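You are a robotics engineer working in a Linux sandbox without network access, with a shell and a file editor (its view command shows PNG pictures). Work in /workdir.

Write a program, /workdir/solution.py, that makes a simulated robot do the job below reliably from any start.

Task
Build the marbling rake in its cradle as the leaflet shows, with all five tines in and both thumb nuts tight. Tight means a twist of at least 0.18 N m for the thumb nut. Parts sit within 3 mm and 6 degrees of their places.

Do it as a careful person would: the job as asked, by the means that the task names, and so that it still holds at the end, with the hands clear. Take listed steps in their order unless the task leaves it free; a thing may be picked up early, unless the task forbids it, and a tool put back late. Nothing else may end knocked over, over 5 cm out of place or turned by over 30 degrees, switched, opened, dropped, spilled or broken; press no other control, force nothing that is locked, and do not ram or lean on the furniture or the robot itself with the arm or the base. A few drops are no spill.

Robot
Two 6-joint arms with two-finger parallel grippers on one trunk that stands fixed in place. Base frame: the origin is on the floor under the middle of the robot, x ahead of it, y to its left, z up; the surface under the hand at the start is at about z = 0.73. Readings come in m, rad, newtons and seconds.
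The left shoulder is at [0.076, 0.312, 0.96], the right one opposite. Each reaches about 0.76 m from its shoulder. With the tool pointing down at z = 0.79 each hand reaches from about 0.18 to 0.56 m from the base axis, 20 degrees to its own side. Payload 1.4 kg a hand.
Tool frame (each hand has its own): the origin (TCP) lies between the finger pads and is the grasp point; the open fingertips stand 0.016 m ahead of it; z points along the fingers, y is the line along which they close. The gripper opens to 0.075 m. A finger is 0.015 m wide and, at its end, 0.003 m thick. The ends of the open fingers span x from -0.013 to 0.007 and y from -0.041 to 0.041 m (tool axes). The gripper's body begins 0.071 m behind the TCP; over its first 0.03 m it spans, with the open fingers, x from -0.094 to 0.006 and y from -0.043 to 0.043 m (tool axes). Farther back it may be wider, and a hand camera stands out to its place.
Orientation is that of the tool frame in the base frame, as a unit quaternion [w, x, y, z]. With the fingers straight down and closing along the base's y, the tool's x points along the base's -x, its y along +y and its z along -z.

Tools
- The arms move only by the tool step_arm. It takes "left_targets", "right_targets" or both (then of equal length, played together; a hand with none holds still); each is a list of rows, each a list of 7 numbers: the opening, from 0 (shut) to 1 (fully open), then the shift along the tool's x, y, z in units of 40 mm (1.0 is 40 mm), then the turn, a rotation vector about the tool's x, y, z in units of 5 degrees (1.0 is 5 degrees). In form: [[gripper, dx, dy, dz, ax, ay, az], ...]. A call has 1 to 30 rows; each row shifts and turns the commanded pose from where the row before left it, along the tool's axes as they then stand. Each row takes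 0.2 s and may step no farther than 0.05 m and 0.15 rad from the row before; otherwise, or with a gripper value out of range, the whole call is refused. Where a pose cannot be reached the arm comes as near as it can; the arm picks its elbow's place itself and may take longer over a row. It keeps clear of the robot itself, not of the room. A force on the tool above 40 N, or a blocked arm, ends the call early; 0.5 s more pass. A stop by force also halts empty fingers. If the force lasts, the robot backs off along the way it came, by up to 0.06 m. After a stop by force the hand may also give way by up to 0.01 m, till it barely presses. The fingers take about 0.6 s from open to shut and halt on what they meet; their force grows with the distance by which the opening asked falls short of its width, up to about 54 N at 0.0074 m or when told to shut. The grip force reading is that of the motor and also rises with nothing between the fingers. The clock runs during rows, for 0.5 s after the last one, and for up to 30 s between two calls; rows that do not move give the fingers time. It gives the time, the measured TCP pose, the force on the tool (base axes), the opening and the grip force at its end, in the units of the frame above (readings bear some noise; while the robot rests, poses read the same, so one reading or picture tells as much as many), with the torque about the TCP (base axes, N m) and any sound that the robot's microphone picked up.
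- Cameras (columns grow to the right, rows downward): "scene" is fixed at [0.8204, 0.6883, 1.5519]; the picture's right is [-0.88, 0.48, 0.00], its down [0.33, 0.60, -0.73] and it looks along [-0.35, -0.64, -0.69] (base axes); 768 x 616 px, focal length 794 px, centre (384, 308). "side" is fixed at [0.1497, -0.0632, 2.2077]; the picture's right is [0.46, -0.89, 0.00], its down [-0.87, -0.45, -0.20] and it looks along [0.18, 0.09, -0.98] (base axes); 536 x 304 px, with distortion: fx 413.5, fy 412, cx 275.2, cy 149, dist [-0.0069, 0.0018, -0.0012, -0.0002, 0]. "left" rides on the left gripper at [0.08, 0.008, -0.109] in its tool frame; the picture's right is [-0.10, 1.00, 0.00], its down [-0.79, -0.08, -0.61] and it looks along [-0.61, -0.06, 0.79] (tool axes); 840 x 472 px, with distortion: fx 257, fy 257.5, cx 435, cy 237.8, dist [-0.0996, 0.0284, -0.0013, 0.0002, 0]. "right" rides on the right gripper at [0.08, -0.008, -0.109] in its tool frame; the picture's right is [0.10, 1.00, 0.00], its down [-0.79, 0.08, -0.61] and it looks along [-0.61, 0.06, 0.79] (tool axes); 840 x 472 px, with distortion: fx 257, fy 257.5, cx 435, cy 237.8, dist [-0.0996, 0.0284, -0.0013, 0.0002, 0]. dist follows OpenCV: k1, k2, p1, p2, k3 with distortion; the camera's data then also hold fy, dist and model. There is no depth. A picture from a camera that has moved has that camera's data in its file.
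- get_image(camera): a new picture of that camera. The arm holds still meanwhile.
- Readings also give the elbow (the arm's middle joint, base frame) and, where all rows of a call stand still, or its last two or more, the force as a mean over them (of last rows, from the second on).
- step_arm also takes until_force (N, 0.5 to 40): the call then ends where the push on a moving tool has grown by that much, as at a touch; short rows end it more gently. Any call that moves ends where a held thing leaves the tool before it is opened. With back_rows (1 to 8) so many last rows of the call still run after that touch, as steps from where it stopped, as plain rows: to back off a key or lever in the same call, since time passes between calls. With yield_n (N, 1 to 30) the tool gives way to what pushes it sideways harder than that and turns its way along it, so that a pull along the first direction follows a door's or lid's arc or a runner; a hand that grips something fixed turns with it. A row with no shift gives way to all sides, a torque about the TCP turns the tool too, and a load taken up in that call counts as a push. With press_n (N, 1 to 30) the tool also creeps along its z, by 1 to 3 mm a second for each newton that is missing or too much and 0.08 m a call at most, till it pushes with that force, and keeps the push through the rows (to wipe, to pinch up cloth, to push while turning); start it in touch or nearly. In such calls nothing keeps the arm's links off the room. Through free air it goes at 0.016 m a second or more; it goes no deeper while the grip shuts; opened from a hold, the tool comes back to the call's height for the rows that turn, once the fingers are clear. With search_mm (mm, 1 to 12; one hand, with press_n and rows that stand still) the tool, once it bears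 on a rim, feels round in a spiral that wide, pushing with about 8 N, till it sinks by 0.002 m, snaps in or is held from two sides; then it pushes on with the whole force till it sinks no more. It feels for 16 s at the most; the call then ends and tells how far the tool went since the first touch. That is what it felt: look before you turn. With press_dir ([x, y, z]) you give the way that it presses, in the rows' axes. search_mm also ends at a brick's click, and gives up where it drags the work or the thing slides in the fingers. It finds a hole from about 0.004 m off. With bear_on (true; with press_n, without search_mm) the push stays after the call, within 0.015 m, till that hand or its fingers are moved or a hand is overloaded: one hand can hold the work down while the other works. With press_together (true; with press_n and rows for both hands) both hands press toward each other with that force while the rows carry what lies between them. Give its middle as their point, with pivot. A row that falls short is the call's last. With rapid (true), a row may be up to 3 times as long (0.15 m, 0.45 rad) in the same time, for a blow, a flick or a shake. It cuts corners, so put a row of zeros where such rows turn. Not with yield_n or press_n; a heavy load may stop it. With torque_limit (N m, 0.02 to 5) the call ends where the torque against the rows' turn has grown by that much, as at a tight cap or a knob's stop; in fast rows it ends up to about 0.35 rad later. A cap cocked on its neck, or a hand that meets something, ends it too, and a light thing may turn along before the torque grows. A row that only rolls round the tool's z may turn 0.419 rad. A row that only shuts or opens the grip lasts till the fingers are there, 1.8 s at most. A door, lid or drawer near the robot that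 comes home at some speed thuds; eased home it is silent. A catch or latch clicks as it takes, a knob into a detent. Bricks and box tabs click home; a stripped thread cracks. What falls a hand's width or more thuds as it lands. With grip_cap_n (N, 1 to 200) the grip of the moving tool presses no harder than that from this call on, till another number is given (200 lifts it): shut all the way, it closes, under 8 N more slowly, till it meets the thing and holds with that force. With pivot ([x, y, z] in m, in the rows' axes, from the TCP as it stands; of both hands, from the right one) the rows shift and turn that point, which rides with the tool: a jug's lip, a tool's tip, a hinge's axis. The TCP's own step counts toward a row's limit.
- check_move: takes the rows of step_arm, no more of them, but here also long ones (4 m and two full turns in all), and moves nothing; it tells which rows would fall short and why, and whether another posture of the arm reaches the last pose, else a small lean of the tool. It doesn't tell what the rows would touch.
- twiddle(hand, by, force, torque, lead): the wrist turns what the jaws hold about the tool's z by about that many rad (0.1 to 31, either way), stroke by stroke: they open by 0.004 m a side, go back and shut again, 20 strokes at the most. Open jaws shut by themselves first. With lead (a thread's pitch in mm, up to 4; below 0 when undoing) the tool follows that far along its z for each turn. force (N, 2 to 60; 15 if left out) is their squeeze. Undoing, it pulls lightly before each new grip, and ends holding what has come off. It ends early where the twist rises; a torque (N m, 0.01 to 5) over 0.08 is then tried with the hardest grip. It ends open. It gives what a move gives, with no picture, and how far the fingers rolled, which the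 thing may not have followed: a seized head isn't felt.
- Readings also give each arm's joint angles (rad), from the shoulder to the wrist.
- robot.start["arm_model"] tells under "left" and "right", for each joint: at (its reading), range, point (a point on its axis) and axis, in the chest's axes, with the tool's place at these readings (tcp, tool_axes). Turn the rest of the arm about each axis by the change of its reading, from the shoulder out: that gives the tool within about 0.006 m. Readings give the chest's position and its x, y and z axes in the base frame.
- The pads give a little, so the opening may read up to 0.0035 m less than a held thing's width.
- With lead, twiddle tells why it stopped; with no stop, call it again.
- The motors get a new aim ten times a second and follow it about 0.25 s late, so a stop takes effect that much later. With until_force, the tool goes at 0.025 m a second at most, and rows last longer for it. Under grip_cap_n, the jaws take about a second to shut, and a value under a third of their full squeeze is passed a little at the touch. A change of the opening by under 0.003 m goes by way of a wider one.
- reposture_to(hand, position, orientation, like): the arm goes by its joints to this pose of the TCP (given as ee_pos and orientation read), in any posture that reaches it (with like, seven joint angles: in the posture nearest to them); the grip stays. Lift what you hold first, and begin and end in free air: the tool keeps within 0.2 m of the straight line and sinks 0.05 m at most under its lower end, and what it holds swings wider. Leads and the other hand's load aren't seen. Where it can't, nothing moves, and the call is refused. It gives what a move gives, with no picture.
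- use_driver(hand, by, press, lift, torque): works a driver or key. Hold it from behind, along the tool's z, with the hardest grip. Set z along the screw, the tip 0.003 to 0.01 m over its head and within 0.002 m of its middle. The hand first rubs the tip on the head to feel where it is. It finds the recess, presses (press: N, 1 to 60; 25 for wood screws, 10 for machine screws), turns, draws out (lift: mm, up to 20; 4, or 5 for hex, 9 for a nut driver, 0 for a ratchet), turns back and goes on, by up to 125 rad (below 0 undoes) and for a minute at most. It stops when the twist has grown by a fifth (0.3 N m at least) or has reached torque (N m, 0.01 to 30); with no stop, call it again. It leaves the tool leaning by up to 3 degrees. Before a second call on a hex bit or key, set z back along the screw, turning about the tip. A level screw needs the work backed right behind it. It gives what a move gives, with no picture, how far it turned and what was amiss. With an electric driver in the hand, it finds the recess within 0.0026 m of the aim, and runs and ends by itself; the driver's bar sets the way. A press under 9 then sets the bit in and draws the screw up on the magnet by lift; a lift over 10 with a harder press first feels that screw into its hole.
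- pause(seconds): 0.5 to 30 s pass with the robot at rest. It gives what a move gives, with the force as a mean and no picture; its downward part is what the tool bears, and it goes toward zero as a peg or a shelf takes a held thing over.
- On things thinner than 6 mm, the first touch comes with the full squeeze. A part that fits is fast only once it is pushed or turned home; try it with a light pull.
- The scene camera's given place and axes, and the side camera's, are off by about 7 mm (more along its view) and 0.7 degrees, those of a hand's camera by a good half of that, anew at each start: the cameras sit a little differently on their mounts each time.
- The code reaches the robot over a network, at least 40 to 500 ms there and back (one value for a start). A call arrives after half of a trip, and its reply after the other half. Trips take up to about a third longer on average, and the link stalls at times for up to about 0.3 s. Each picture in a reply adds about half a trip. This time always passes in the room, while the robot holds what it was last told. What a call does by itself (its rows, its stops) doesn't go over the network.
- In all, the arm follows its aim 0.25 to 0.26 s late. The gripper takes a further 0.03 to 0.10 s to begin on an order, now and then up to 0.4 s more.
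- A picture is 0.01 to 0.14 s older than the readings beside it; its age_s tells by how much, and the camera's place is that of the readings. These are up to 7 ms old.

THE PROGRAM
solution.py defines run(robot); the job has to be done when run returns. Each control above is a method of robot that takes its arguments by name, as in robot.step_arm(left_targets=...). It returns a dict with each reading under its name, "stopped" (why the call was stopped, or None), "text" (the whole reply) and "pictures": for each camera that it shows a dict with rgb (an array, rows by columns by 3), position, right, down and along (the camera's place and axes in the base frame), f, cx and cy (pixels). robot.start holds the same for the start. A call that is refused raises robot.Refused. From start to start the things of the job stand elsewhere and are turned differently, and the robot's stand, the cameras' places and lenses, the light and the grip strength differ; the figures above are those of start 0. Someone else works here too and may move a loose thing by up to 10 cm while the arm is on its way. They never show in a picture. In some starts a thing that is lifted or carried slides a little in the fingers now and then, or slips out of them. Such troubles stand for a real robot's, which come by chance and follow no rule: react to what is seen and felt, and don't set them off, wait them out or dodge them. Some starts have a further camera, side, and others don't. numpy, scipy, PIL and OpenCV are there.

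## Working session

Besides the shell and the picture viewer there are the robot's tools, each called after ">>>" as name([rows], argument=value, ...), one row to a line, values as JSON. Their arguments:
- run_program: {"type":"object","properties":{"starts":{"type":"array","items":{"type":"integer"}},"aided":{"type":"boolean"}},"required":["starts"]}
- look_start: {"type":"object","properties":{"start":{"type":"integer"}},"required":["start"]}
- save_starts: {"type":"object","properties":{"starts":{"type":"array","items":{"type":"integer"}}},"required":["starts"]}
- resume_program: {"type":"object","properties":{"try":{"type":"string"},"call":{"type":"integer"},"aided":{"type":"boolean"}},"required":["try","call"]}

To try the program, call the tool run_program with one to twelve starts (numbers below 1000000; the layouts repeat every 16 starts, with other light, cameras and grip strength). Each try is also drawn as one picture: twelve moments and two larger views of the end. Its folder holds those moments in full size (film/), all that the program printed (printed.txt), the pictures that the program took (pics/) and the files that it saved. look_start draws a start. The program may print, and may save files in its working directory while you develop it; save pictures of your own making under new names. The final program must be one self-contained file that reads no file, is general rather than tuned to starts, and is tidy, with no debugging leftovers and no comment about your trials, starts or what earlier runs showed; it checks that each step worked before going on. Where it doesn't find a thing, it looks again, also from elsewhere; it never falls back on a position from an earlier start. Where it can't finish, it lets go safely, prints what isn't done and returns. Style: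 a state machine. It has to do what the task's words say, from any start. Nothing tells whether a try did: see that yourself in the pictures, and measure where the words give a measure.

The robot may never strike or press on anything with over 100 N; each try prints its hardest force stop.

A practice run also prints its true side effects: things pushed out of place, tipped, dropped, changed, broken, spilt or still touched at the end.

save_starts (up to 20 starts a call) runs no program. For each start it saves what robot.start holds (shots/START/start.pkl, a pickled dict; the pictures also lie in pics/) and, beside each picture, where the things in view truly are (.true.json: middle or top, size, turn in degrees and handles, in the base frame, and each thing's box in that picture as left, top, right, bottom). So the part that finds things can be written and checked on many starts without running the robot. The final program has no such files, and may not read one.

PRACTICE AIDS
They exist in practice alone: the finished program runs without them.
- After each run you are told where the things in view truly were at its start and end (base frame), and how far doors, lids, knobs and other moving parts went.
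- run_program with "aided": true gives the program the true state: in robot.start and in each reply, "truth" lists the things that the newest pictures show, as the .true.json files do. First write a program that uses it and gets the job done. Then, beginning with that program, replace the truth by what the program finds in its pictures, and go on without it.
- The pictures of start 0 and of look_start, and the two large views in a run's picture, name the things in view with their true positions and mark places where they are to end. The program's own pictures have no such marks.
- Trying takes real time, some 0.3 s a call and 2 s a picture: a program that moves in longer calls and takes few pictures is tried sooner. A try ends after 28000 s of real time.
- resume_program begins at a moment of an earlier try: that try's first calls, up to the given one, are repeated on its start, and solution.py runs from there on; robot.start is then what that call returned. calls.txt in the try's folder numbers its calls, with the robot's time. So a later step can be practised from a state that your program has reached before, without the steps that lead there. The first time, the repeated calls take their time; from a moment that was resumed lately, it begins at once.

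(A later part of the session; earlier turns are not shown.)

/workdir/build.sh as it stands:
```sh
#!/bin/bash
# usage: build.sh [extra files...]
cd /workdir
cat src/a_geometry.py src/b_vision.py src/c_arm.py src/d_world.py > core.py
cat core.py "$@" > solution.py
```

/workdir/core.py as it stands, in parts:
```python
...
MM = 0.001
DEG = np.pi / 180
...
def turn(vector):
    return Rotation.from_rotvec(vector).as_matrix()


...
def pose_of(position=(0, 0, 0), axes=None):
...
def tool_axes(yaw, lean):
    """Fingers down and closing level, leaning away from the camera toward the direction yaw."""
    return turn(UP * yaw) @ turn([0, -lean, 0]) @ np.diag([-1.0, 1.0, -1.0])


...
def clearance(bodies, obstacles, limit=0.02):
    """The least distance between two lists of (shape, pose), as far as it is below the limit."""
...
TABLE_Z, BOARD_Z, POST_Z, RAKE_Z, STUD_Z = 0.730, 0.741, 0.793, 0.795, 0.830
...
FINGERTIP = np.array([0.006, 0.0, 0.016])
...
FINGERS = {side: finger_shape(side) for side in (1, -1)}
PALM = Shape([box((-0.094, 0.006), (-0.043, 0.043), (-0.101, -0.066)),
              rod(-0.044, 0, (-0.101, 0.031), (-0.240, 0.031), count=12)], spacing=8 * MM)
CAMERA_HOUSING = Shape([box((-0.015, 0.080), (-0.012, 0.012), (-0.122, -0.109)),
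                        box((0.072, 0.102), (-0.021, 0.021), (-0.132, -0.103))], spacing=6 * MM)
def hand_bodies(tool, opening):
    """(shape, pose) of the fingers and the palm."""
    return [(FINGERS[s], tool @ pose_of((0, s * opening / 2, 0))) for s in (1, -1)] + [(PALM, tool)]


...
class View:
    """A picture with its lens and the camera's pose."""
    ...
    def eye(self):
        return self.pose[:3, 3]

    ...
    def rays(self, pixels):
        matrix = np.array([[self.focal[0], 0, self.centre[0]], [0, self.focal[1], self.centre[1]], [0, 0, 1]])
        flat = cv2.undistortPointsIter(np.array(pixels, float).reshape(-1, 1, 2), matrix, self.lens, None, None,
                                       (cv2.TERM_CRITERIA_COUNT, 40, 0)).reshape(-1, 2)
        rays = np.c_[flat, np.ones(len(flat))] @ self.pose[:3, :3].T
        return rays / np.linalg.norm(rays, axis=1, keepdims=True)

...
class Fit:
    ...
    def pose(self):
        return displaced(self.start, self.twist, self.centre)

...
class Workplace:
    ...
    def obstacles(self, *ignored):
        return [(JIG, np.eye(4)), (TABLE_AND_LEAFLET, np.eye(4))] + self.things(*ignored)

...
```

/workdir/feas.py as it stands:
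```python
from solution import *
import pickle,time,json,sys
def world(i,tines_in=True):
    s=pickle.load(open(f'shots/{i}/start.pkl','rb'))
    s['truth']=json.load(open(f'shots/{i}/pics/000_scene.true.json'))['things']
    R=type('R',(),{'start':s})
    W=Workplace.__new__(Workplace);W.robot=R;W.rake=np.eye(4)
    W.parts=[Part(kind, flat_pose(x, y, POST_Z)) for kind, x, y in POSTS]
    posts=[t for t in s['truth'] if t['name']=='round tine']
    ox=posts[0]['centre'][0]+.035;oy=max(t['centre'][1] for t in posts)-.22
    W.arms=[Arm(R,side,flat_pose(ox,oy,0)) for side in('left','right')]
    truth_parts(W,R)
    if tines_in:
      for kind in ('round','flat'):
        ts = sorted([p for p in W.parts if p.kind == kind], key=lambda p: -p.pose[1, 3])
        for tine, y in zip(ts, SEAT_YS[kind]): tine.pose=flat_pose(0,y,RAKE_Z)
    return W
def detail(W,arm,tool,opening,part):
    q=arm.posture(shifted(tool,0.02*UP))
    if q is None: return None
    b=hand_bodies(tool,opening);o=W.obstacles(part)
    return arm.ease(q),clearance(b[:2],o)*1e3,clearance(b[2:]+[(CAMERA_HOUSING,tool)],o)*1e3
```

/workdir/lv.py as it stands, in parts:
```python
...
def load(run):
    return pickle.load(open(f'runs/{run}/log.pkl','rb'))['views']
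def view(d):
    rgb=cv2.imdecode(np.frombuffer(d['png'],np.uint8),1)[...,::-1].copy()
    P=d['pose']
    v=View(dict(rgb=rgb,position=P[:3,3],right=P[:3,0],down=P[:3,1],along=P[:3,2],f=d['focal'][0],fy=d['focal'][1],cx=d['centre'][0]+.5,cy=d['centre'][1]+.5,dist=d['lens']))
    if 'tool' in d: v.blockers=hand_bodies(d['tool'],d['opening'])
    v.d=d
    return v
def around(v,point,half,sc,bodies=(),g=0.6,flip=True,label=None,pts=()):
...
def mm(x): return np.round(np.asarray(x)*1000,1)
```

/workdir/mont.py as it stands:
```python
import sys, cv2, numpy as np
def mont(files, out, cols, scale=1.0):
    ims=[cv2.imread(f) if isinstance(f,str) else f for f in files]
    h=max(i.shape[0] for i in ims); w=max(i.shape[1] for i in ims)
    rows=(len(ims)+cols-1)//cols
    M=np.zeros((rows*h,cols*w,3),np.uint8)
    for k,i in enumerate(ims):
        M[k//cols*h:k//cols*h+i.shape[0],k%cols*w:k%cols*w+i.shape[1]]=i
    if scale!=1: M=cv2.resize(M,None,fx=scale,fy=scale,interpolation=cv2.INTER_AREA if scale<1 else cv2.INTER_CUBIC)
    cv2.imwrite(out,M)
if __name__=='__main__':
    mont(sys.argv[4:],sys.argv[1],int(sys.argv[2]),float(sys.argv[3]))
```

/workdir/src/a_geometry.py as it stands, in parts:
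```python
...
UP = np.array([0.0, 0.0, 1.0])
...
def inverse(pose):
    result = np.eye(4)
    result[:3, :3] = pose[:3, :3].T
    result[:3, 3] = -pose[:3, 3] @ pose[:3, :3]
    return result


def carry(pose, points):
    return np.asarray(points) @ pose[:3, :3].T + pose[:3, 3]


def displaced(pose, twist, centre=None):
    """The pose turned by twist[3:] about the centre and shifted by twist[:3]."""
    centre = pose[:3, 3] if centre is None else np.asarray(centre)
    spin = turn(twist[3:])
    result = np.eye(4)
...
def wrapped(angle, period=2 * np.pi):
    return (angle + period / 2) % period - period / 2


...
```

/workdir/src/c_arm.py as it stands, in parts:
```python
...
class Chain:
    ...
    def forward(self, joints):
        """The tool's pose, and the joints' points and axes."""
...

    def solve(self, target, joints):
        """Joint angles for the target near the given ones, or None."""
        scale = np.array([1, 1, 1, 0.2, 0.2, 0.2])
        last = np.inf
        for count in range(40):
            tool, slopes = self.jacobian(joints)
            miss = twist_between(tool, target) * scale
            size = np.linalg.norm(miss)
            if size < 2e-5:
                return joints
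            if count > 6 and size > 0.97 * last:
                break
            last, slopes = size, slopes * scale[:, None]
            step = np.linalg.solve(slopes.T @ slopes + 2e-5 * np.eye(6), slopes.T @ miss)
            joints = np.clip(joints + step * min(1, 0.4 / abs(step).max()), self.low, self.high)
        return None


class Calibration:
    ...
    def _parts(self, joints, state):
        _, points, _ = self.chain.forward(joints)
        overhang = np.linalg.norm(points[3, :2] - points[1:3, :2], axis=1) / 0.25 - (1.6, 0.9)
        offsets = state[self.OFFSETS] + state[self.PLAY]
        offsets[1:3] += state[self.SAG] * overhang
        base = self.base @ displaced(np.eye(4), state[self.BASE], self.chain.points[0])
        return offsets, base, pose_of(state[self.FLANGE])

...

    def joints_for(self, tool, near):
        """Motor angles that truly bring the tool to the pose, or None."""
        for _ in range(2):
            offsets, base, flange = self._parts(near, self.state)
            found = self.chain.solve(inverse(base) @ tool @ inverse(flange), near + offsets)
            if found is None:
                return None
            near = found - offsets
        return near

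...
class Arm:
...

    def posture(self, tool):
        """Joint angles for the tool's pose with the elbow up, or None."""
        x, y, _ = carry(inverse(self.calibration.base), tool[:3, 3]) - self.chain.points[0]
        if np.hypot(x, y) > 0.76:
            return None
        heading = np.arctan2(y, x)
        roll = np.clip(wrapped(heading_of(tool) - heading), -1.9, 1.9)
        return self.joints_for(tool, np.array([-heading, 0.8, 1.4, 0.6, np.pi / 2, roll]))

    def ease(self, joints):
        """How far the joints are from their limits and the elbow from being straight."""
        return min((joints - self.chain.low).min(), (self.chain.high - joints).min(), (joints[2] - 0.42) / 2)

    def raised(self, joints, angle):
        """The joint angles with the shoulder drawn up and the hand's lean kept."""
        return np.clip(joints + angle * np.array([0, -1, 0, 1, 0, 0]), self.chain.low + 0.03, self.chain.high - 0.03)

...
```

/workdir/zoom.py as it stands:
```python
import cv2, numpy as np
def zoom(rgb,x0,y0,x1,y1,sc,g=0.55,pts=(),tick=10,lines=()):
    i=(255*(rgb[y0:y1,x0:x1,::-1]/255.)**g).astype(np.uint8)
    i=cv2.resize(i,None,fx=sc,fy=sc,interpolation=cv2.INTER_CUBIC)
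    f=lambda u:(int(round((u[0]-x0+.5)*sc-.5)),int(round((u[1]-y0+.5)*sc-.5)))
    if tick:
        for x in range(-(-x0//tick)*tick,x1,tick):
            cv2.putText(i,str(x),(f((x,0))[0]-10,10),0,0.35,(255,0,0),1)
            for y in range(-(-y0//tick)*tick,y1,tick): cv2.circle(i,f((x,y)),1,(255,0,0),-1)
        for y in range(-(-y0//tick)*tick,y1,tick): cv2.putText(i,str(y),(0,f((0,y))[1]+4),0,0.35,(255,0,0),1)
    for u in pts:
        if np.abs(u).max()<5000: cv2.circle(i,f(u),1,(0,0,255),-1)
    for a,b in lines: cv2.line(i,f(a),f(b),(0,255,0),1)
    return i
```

View /workdir/runs/012_start4/film.png

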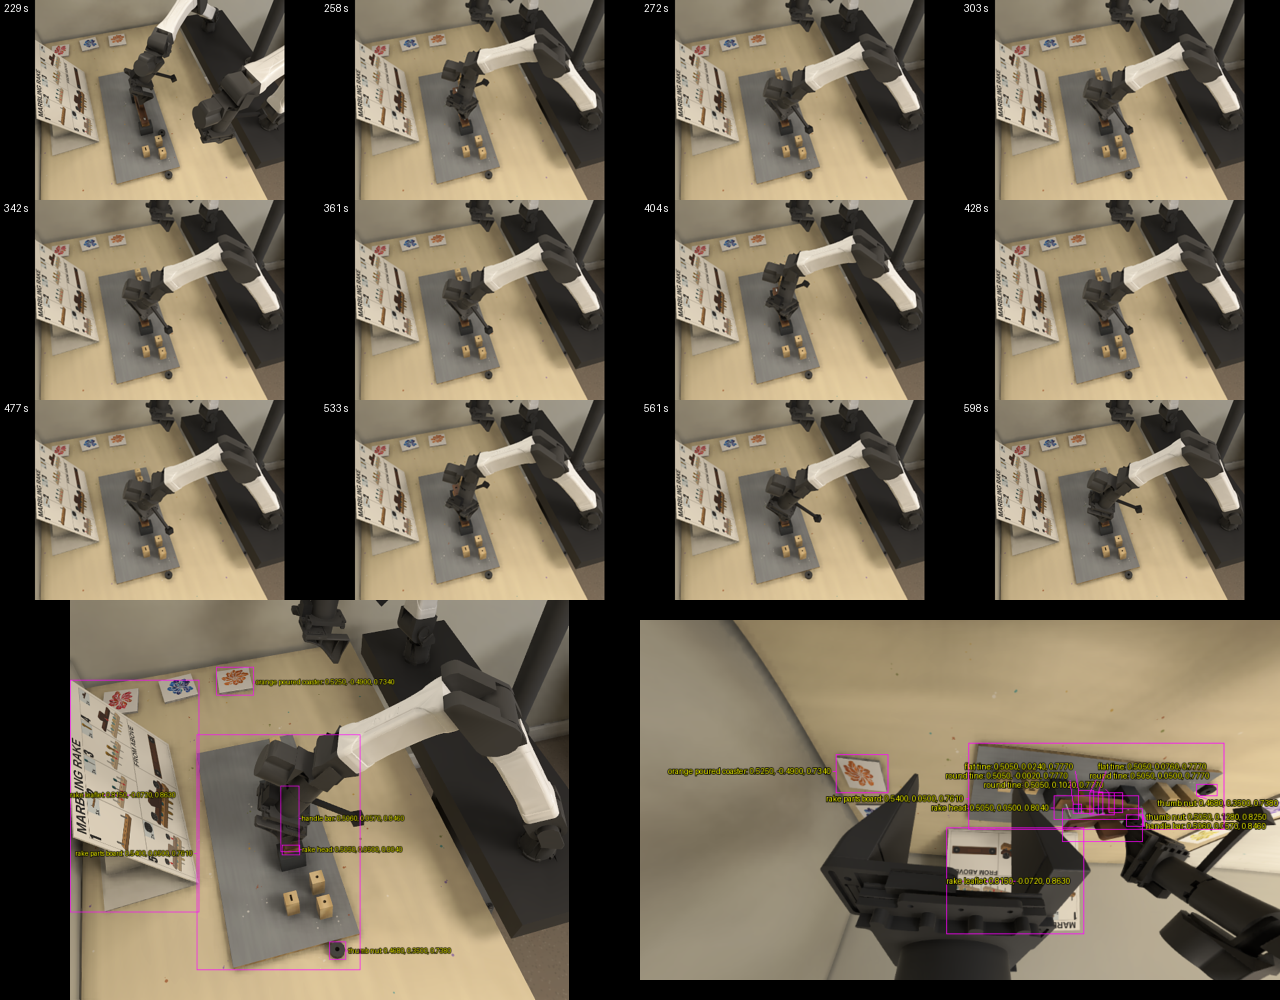

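```bash
cd /workdir && cat > t6.py <<'E'
from lv import *
V=load('012_start4')
ims=[]
for k in (8,12,14,16,20,25,len(V)-1):
    v=view(V[k]); ims.append(around(v,(0,0.03,0.82),(170,90),2,label=k))
mont(ims,'v/a.png',2,1)
E
python t6.py
```

```text
(no output)
```

View /workdir/v/a.png

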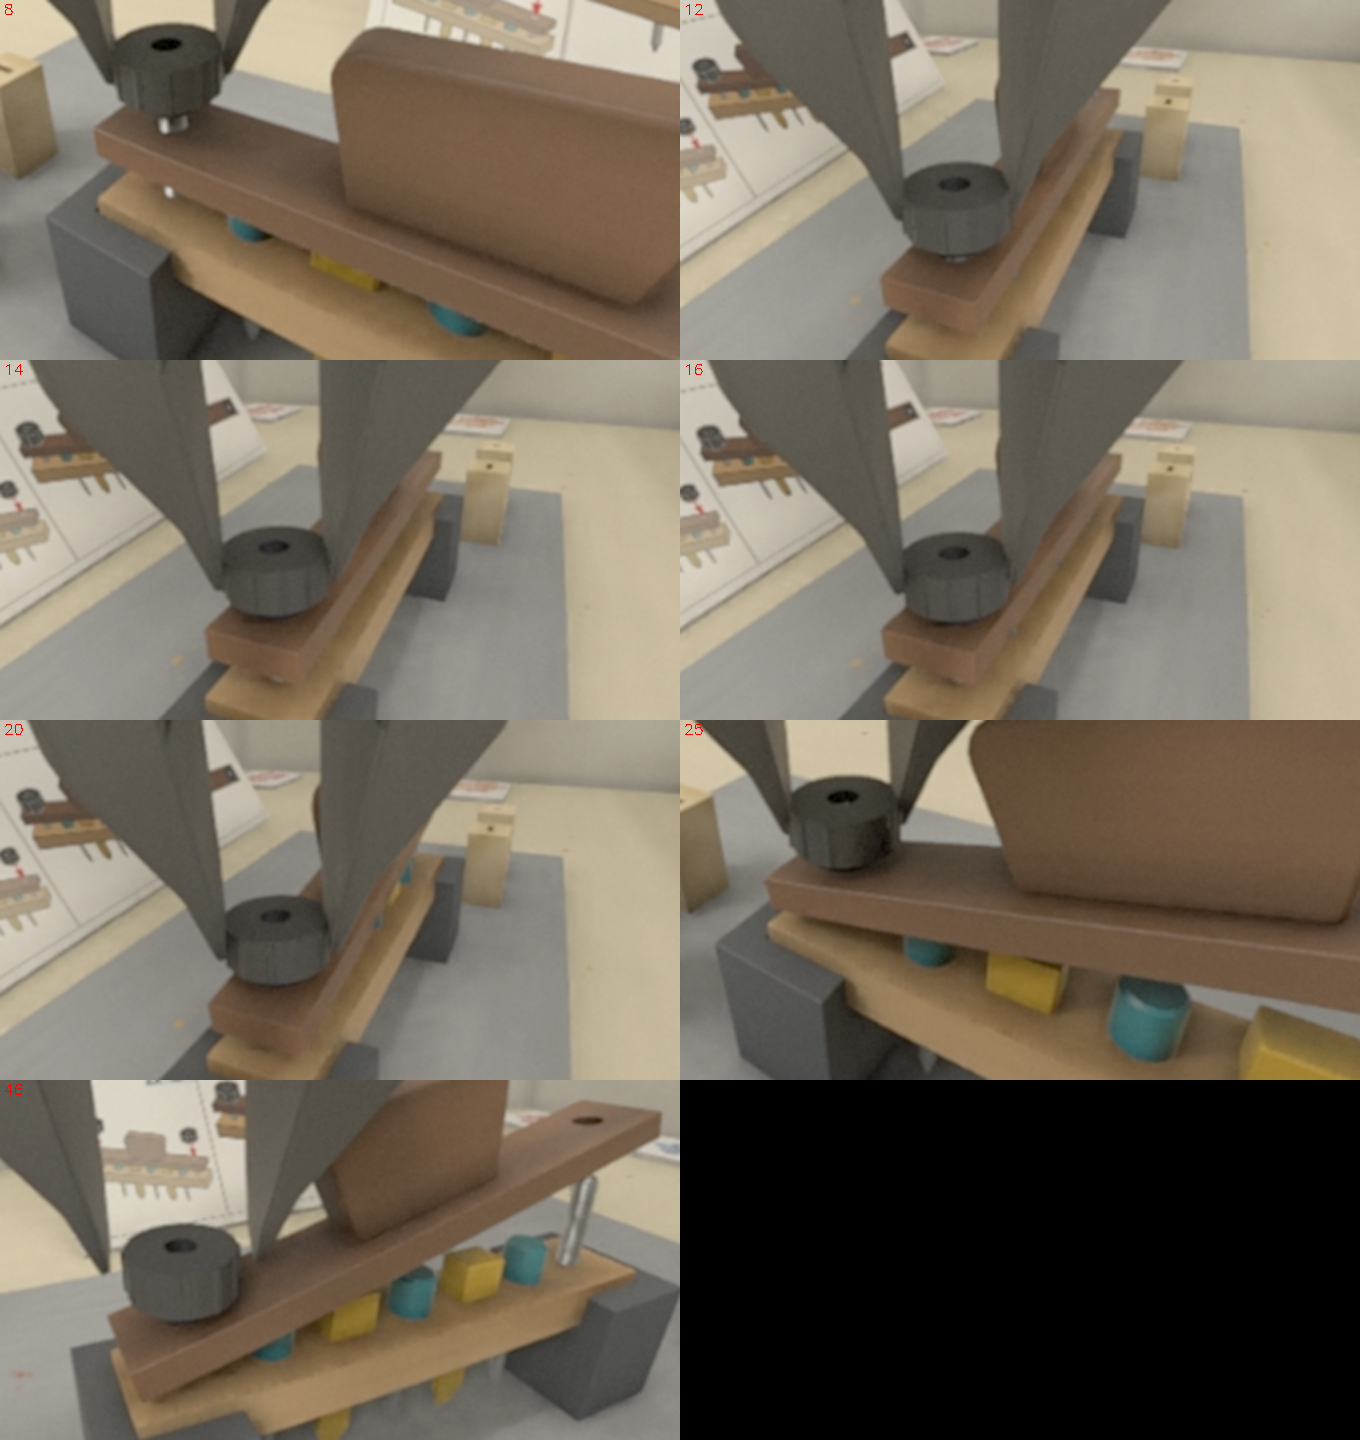

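```bash
cd /workdir && cat > t6.py <<'E'
from lv import *
V=load('010_start2')
mont([view(V[k]).rgb[::-1,::-1,::-1].copy() for k in (0,1,2,3,4,6)],'v/a.png',2,0.85)
E
python t6.py; python - <<'E'
import pickle,numpy as np
np.set_printoptions(suppress=True,precision=4)
s=pickle.load(open('/workdir/shots/0/start.pkl','rb'))
m=s['arm_model']['left']
for k in m: print(k,np.array(m[k]).round(4).tolist())
print(s.keys())
E
```

```text
at [-0.6243, 0.0983, 0.0, 1.5425, 1.4944, 1.5844, -0.6227]
range [[-2.5831, 3.0194], [-1.5359, 2.0595], [0.0, 0.0], [0.0349, 3.0543], [-1.5359, 1.5359], [0.0349, 3.1067], [-2.0595, 2.0595]]
point [[0.06, 0.3, -0.0409], [0.0762, 0.3117, 0.0], [0.0762, 0.3117, 0.0], [0.0972, 0.3268, 0.2627], [0.2989, 0.4721, 0.3054], [0.3314, 0.4955, 0.2317], [0.2992, 0.473, 0.1961]]
axis [[0.0, 0.0, -1.0], [-0.5846, 0.8113, 0.0], [0.0, 0.0, 0.0], [-0.5846, 0.8113, 0.0], [-0.5846, 0.8113, 0.0], [0.8113, 0.5846, 0.0065], [0.0028, -0.0149, 0.9999]]Traceback (most recent call last):
  File "<stdin>", line 5, in <module>
numpy._core._exceptions._UFuncOutputCastingError: Cannot cast ufunc 'multiply' output from dtype('float64') to dtype('bool') with casting rule 'same_kind'
```

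View /workdir/v/a.png

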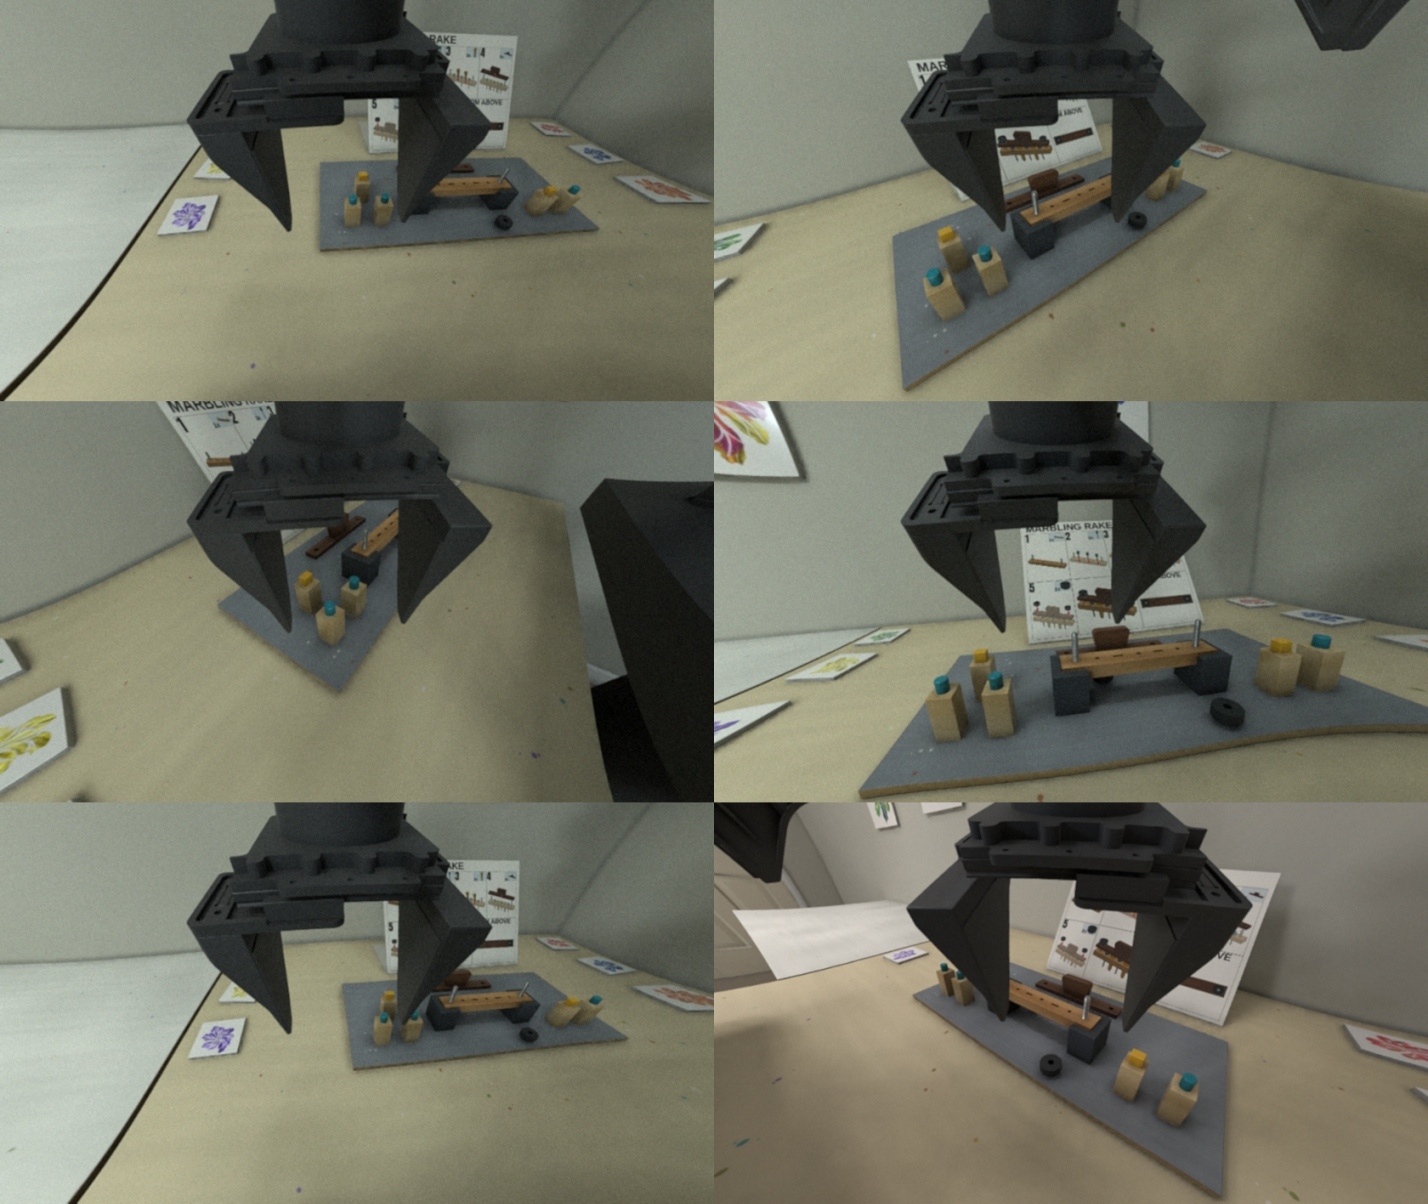

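```bash
cd /workdir && cp -r src src_v1 && python - <<'E'
import re
s=open('src/a_geometry.py').read()
s=s.replace('''def carry(pose, points):
    return np.asarray(points) @ pose[:3, :3].T + pose[:3, 3]
''','''def carry(pose, points):
    return np.asarray(points) @ pose[:3, :3].T + pose[:3, 3]


def spun(vector, centre=(0, 0, 0)):
    """The pose that turns about a centre."""
    return displaced(np.eye(4), np.r_[0, 0, 0, vector], centre)
''')
open('src/a_geometry.py','w').write(s)
s=open('src/c_arm.py').read()
s=s.replace('''    def solve(self, target, joints):''','''    def elbow_up(self, tools):
        """Joint angles for an array of poses, in closed form; where they are out of reach the elbow is straight."""
        normal, roll_axis = self.axes[1], self.axes[5]
        outward = np.cross(normal, UP)
        wrist = self.points[5] + roll_axis * ((self.points[4] - self.points[5]) @ roll_axis)
        moves = tools @ inverse(self.tool)
        wrists, rolls = moves[..., :3, :] @ np.r_[wrist, 1] - self.points[0], moves[..., :3, :3] @ roll_axis
        outwards = wrists * (1, 1, 0) / np.linalg.norm(wrists[..., :2], axis=-1, keepdims=True)

        def in_plane(vectors, out):
            return vectors[..., 2] + 1j * (vectors * out).sum(-1)

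        shoulder, upper, fore, hand = in_plane(np.diff([*self.points[:4], wrist], axis=0), outward)
        pitch = np.angle(in_plane(rolls, outwards) / in_plane(roll_axis, outward))
        span = in_plane(wrists, outwards) - hand * np.exp(1j * pitch) - shoulder
        bend = np.arccos(np.clip((abs(span) ** 2 - abs(upper) ** 2 - abs(fore) ** 2) / (2 * abs(upper * fore)), -1, 1))
        lift = np.angle(span / upper / (abs(upper) + abs(fore) * np.exp(1j * bend)))
        bend -= np.angle(fore / upper)
        normals = np.cross(UP, outwards)
        hinge, marks = np.cross(normals, rolls), moves[..., :3, :3] @ self.axes[4]
        return self.rest + np.stack([
            np.arctan2(-outwards @ normal, outwards @ outward), lift, bend, wrapped(pitch - lift - bend),
            np.arcsin(roll_axis @ normal) - np.arcsin(np.clip((rolls * normals).sum(-1), -1, 1)),
            wrapped(np.arctan2((np.cross(hinge, marks) * rolls).sum(-1), (hinge * marks).sum(-1)) + self.rest[5]) - self.rest[5]], -1)

    def solve(self, target, joints):''')
s=s.replace('''    def joints_for(self, tool, near):
        """Motor angles that truly''','''    def postures(self, tools):
        """Rough motor angles for an array of poses."""
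        offsets, base, flange = self._parts(self.chain.rest, self.state)
        return self.chain.elbow_up(inverse(base) @ tools @ inverse(flange)) - self.state[self.OFFSETS]

    def joints_for(self, tool, near):
        """Motor angles that truly''')
i=s.index('    def posture(self, tool):');j=s.index('    def raised(')
s=s[:i]+'''    def posture(self, tool):
        """Joint angles for the tool's pose with the elbow up, or None."""
        return self.joints_for(tool, np.clip(self.calibration.postures(tool), self.chain.low, self.chain.high))

    def ease(self, tools):
        """How well the arm takes each of an array of poses: 1 with room to spare, 0 at a joint's or the reach's end."""
        joints = self.calibration.postures(tools)
        room = np.minimum(joints - self.chain.low, self.chain.high - joints).min(-1)
        return np.minimum(np.minimum(room, (joints[..., 2] - 0.42) / 2) / 0.25, 1)

'''+s[j:]
open('src/c_arm.py','w').write(s)
E
./build.sh src/e_tines.py src/f_handle.py exp/dev.py; cat > t7.py <<'E'
from feas import *
W=world(0)
for arm in W.arms:
    c=arm.chain
    r=np.random.RandomState(0)
    Q=r.uniform(c.low,c.high,(2000,6)); Q[:,1]=r.uniform(-0.3,1.5,2000);Q[:,2]=r.uniform(0.3,2.2,2000);Q[:,0]=r.uniform(-1.5,1.5,2000)
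    T=np.array([c.forward(q)[0] for q in Q])
    t=time.time();S=c.elbow_up(T);print(time.time()-t)
    e=abs(S-Q); print(np.median(e,0)*1e3,np.percentile(e,90,axis=0)*1e3,(e.max(1)>0.05).mean())
E
python t7.py
```

```text
0.0028107166290283203
[0.06 0.16 0.27 0.17 0.04 0.08] [0.15 0.66 1.28 1.19 0.1  0.55] 0.017
0.0032205581665039062
[1521.81    0.02    0.04    0.08    0.05    0.08] [3500.78    0.16    0.32    0.6     0.11    0.52] 0.99
```

```bash
cd /workdir && sed -i 's/np.arctan2(-outwards @ normal, outwards @ outward), lift/self.axes[0, 2] * np.arctan2(outwards @ normal, outwards @ outward), lift/' src/c_arm.py && ./build.sh src/e_tines.py src/f_handle.py exp/dev.py; python t7.py; cat > t8.py <<'E'
from lv import *
import glob
# table's near edge: mark candidate lines in scene views
s=pickle.load(open('shots/0/start.pkl','rb'))
v=View(s['pictures']['scene'])
for px in [(360,103),(560,296),(767,510),(700,440)]:
    r=v.rays([px])[0]; print(px,v.eye+r*(0.73-v.eye[2])/r[2])
for px in [(0,175),(0,480),(20,610)]:
    r=v.rays([px])[0]; print(px,v.eye+r*(0.73-v.eye[2])/r[2])
for i in (1,5,8,10):
    s=pickle.load(open(f'shots/{i}/start.pkl','rb')); print(i,s['pictures'].keys(),s['pictures']['scene']['position'],s['chest position'])
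mont([pickle.load(open(f'shots/{i}/start.pkl','rb'))['pictures']['scene']['rgb'][...,::-1].copy() for i in (1,5,8,10,13,14)],'v/a.png',3,0.6)
E
python t8.py
```

```text
0.003019571304321289
[0.06 0.16 0.27 0.17 0.04 0.08] [0.15 0.66 1.28 1.19 0.1  0.55] 0.017
0.002369403839111328
[0.08 0.02 0.04 0.08 0.05 0.08] [0.16 0.16 0.32 0.6  0.11 0.52] 0.017
(360, 103) [ 0.16 -0.64  0.73]
(560, 296) [0.16 0.03 0.73]
(767, 510) [0.17 0.45 0.73]
(700, 440) [0.17 0.34 0.73]
(0, 175) [ 0.85 -0.72  0.73]
(0, 480) [ 0.97 -0.03  0.73]
(20, 610) [0.97 0.15 0.73]
1 dict_keys(['scene', 'right', 'left', 'side']) [0.66 0.86 1.88] [0.0001, -0.0, 0.96]
5 dict_keys(['scene', 'right', 'left', 'side']) [0.82 0.54 1.55] [0.0002, 0.0, 0.9599]
8 dict_keys(['scene', 'right', 'left', 'side']) [0.33 0.66 1.46] [0.0, 0.0001, 0.9597]
10 dict_keys(['scene', 'right', 'left', 'side']) [0.4  1.14 1.55] [-0.0001, -0.0001, 0.9601]
```

View /workdir/v/a.png

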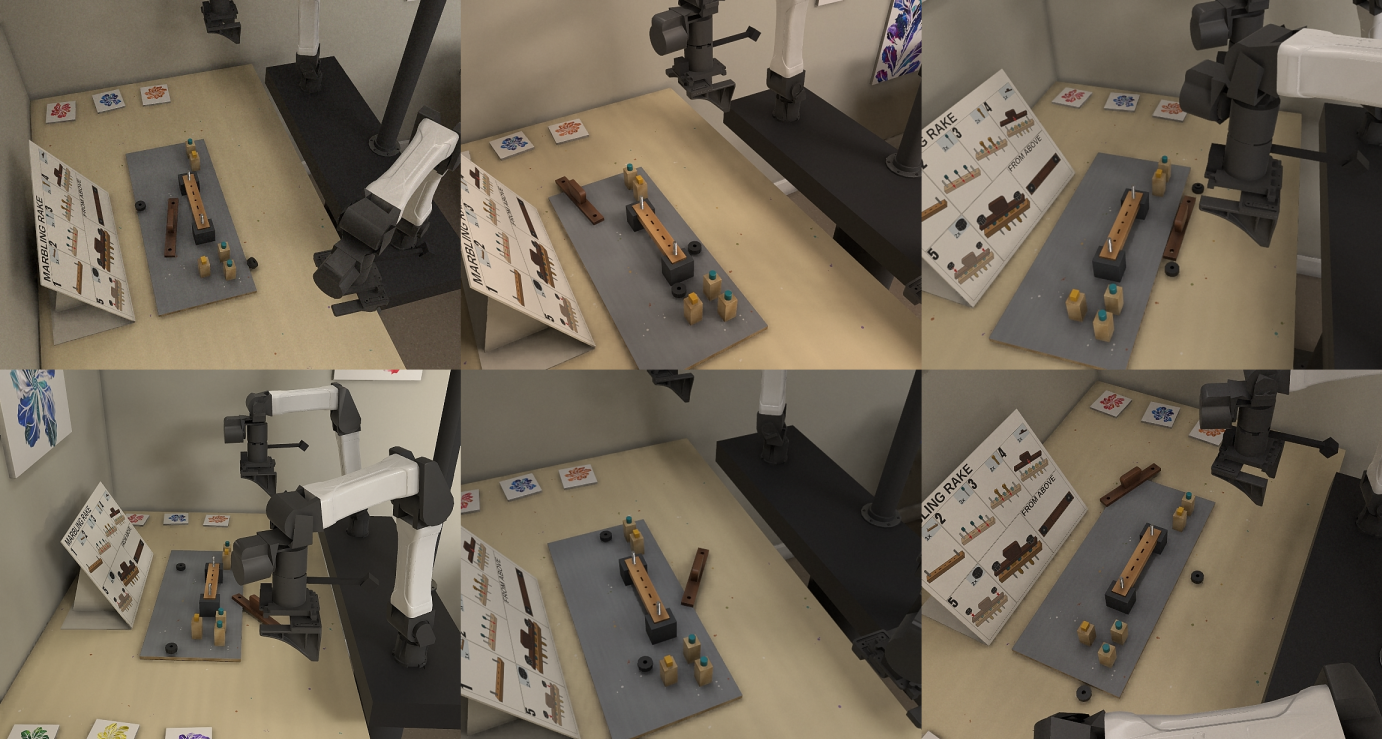

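```bash
cd /workdir && python - <<'E'
from lv import *
s=pickle.load(open('shots/0/start.pkl','rb'))
v=View(s['pictures']['scene'])
for z in (0.87,0.89):
  for px in [(421,80),(533,52),(767,358)]:
    r=v.rays([px])[0]; print(px,mm(v.eye+r*(z-v.eye[2])/r[2]))
s=pickle.load(open('shots/5/start.pkl','rb'))
v=View(s['pictures']['scene'])
for z in (0.87,0.89):
  for px in [((732-461)/.6,99/.6)]:
    r=v.rays([px])[0]; print(px,mm(v.eye+r*(z-v.eye[2])/r[2]))
E
cat > src/e_grips.py <<'E'
# ---------------------------------------------------------------- choosing grips

PAD = FINGERTIP - (3.5 * MM, 0, 3 * MM)
PAD_END = FINGERTIP - (5.5 * MM, 0, 1.5 * MM)
REGRASP_WORTH = 0.5


def grip_pose(centre, yaw, lean, pad=PAD):
    """The tool's pose that has a spot of the pads on either side of the centre."""
    axes = tool_axes(yaw, lean)
    return pose_of(centre - axes @ pad, axes)


class Grips:
    """The ways to hold a kind of part, the turns that leave it alike, and how it can lie on a table."""

    def __init__(self, holds, turns, rests, rise):
        """A hold is (centre, yaw, width, greatest lean, worth); only those of full worth serve to fit the part."""
        rows = [(grip_pose(np.array(centre), yaw * DEG, lean * DEG, pad), width, worth >= 1,
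                 worth * share * (1 - 0.12 * abs(wrapped((lean - 30) * DEG, np.pi))))
                for centre, yaw, width, most, worth in holds for lean in np.arange(-most, most + 1, 5)
                for pad, share in ((PAD, 1.0), (PAD_END, 0.7))]
        self.poses, self.widths, self.fitting, self.worth = (np.array(column) for column in zip(*rows))
        self.turns = np.array([spun(UP * angle) for angle in np.arange(turns) * 2 * np.pi / turns])
        self.rests, self.rise = rests, rise


GRIPS = {
    "round": Grips([((0, 0, 0.007), 0, 0.014, 60, 1)], 24, [(0, 96 * DEG, 0)], 0.064),
    "flat": Grips([((0, 0, 0.007), 0, 0.016, 60, 1), ((0, 0, 0.007), 90, 0.012, 60, 1)], 2, [(0, 96.4 * DEG, 0)], 0.064),
    "handle": Grips([((0, 0, 0.033), 0, 0.064, 90, 1.15), ((0, 0, 0.033), 90, 0.014, 60, 1)]
                    + [((0, y, 0.036), 90, 0.014, 60, 0.9) for y in (-0.02, 0.02)]
                    + [((0, y, 0.007), 90, 0.028, 60, 0.6) for y in (-0.08, -0.05, 0.05, 0.08)], 2, [(0, 0, 0)], 0.035),
    "nut": Grips([((0, 0, 0.011), 0, 0.029, 180, 1)], 24, [(0, 0, 0), (0, 90 * DEG, 0)], 0.035),
}
FINGER_CORNERS = np.vstack([np.vstack(FINGERS[s].pieces) + (0, s * 0.02, 0) for s in (1, -1)])
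BODY_CORNERS = np.vstack(PALM.pieces + CAMERA_HOUSING.pieces)


def finger_worth(gap):
    return np.clip(gap / (2.5 * MM) - 0.1, 0, 1)


def body_worth(gap):
    return np.clip(gap / (12 * MM) - 0.25, 0, 1)


def reach_worth(arm, tools, rise):
    """For an array of poses: how well the arm takes them and lifts from them, with the hand clear of the table."""
    lifted = tools.copy()
    lifted[..., 2, 3] += rise
    fingers, body = ((tools[..., 2, :3] @ corners.T).min(-1) + tools[..., 2, 3] - TABLE_Z
                     for corners in (FINGER_CORNERS, BODY_CORNERS))
    ease = np.sqrt(np.minimum(arm.ease(tools), arm.ease(lifted)).clip(0))
    return ease * (finger_worth(fingers) > 0) * (body_worth(body) > 0), np.minimum(finger_worth(fingers), body_worth(body))


def room_worth(tool, opening, obstacles):
    """How well the hand keeps clear of the obstacles: 1 with room to spare, 0 when it may touch."""
    bodies = hand_bodies(tool, opening) + [(CAMERA_HOUSING, tool)]
    worth = body_worth(clearance(bodies[2:], obstacles, 15 * MM))
    return worth and min(worth, finger_worth(clearance(bodies[:2], obstacles, 2.75 * MM)))


def best_of(bounds, factor):
    """The greatest product of a bound and its costly factor, which is 1 at most, and its index."""
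    best = (0.0, None)
    for flat in np.argsort(-bounds, axis=None):
        index = np.unravel_index(flat, bounds.shape)
        if bounds[index] <= 1.03 * best[0]:
            break
        best = max(best, (bounds[index] * factor(*index), index), key=lambda choice: choice[0])
    return best


def lying(shape, axes, x, y):
    """The pose in which a shape with these axes lies on the table, with its middle over a spot."""
    corners = np.vstack(shape.pieces) @ axes.T
    return pose_of((*((x, y) - axes[:2] @ (shape.low + shape.high) / 2), TABLE_Z - corners[:, 2].min()), axes)


class Route:
    """Rates the ways to bring a part to one of its seats, if need be by laying it down and taking it anew."""

    def __init__(self, place, part, seats):
        self.place, self.part, self.grips = place, part, GRIPS[part.kind]
        self.obstacles = place.obstacles(part)
        self.seats = np.array([seat @ spin for seat in seats for spin in self.grips.turns])
        rests = [lying(part.shape, turn(UP * yaw) @ turn(tip), *spot) for spot in place.free_spots(part)
                 for tip in self.grips.rests for yaw in np.arange(0, 360, 20 if any(tip) else 360 / len(self.grips.turns)) * DEG]
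E
```

```text
(421, 80) [ 135. -432.  870.]
(533, 52) [-107.2 -426.   870. ]
(767, 358) [123.5 346.  870. ]
(421, 80) [ 155.1 -399.1  890. ]
(533, 52) [ -79.9 -393.3  890. ]
(767, 358) [143.9 356.  890. ]
(451.6666666666667, 165.0) [ 147.5 -412.8  870. ]
(451.6666666666667, 165.0) [ 167.4 -384.9  890. ]
```

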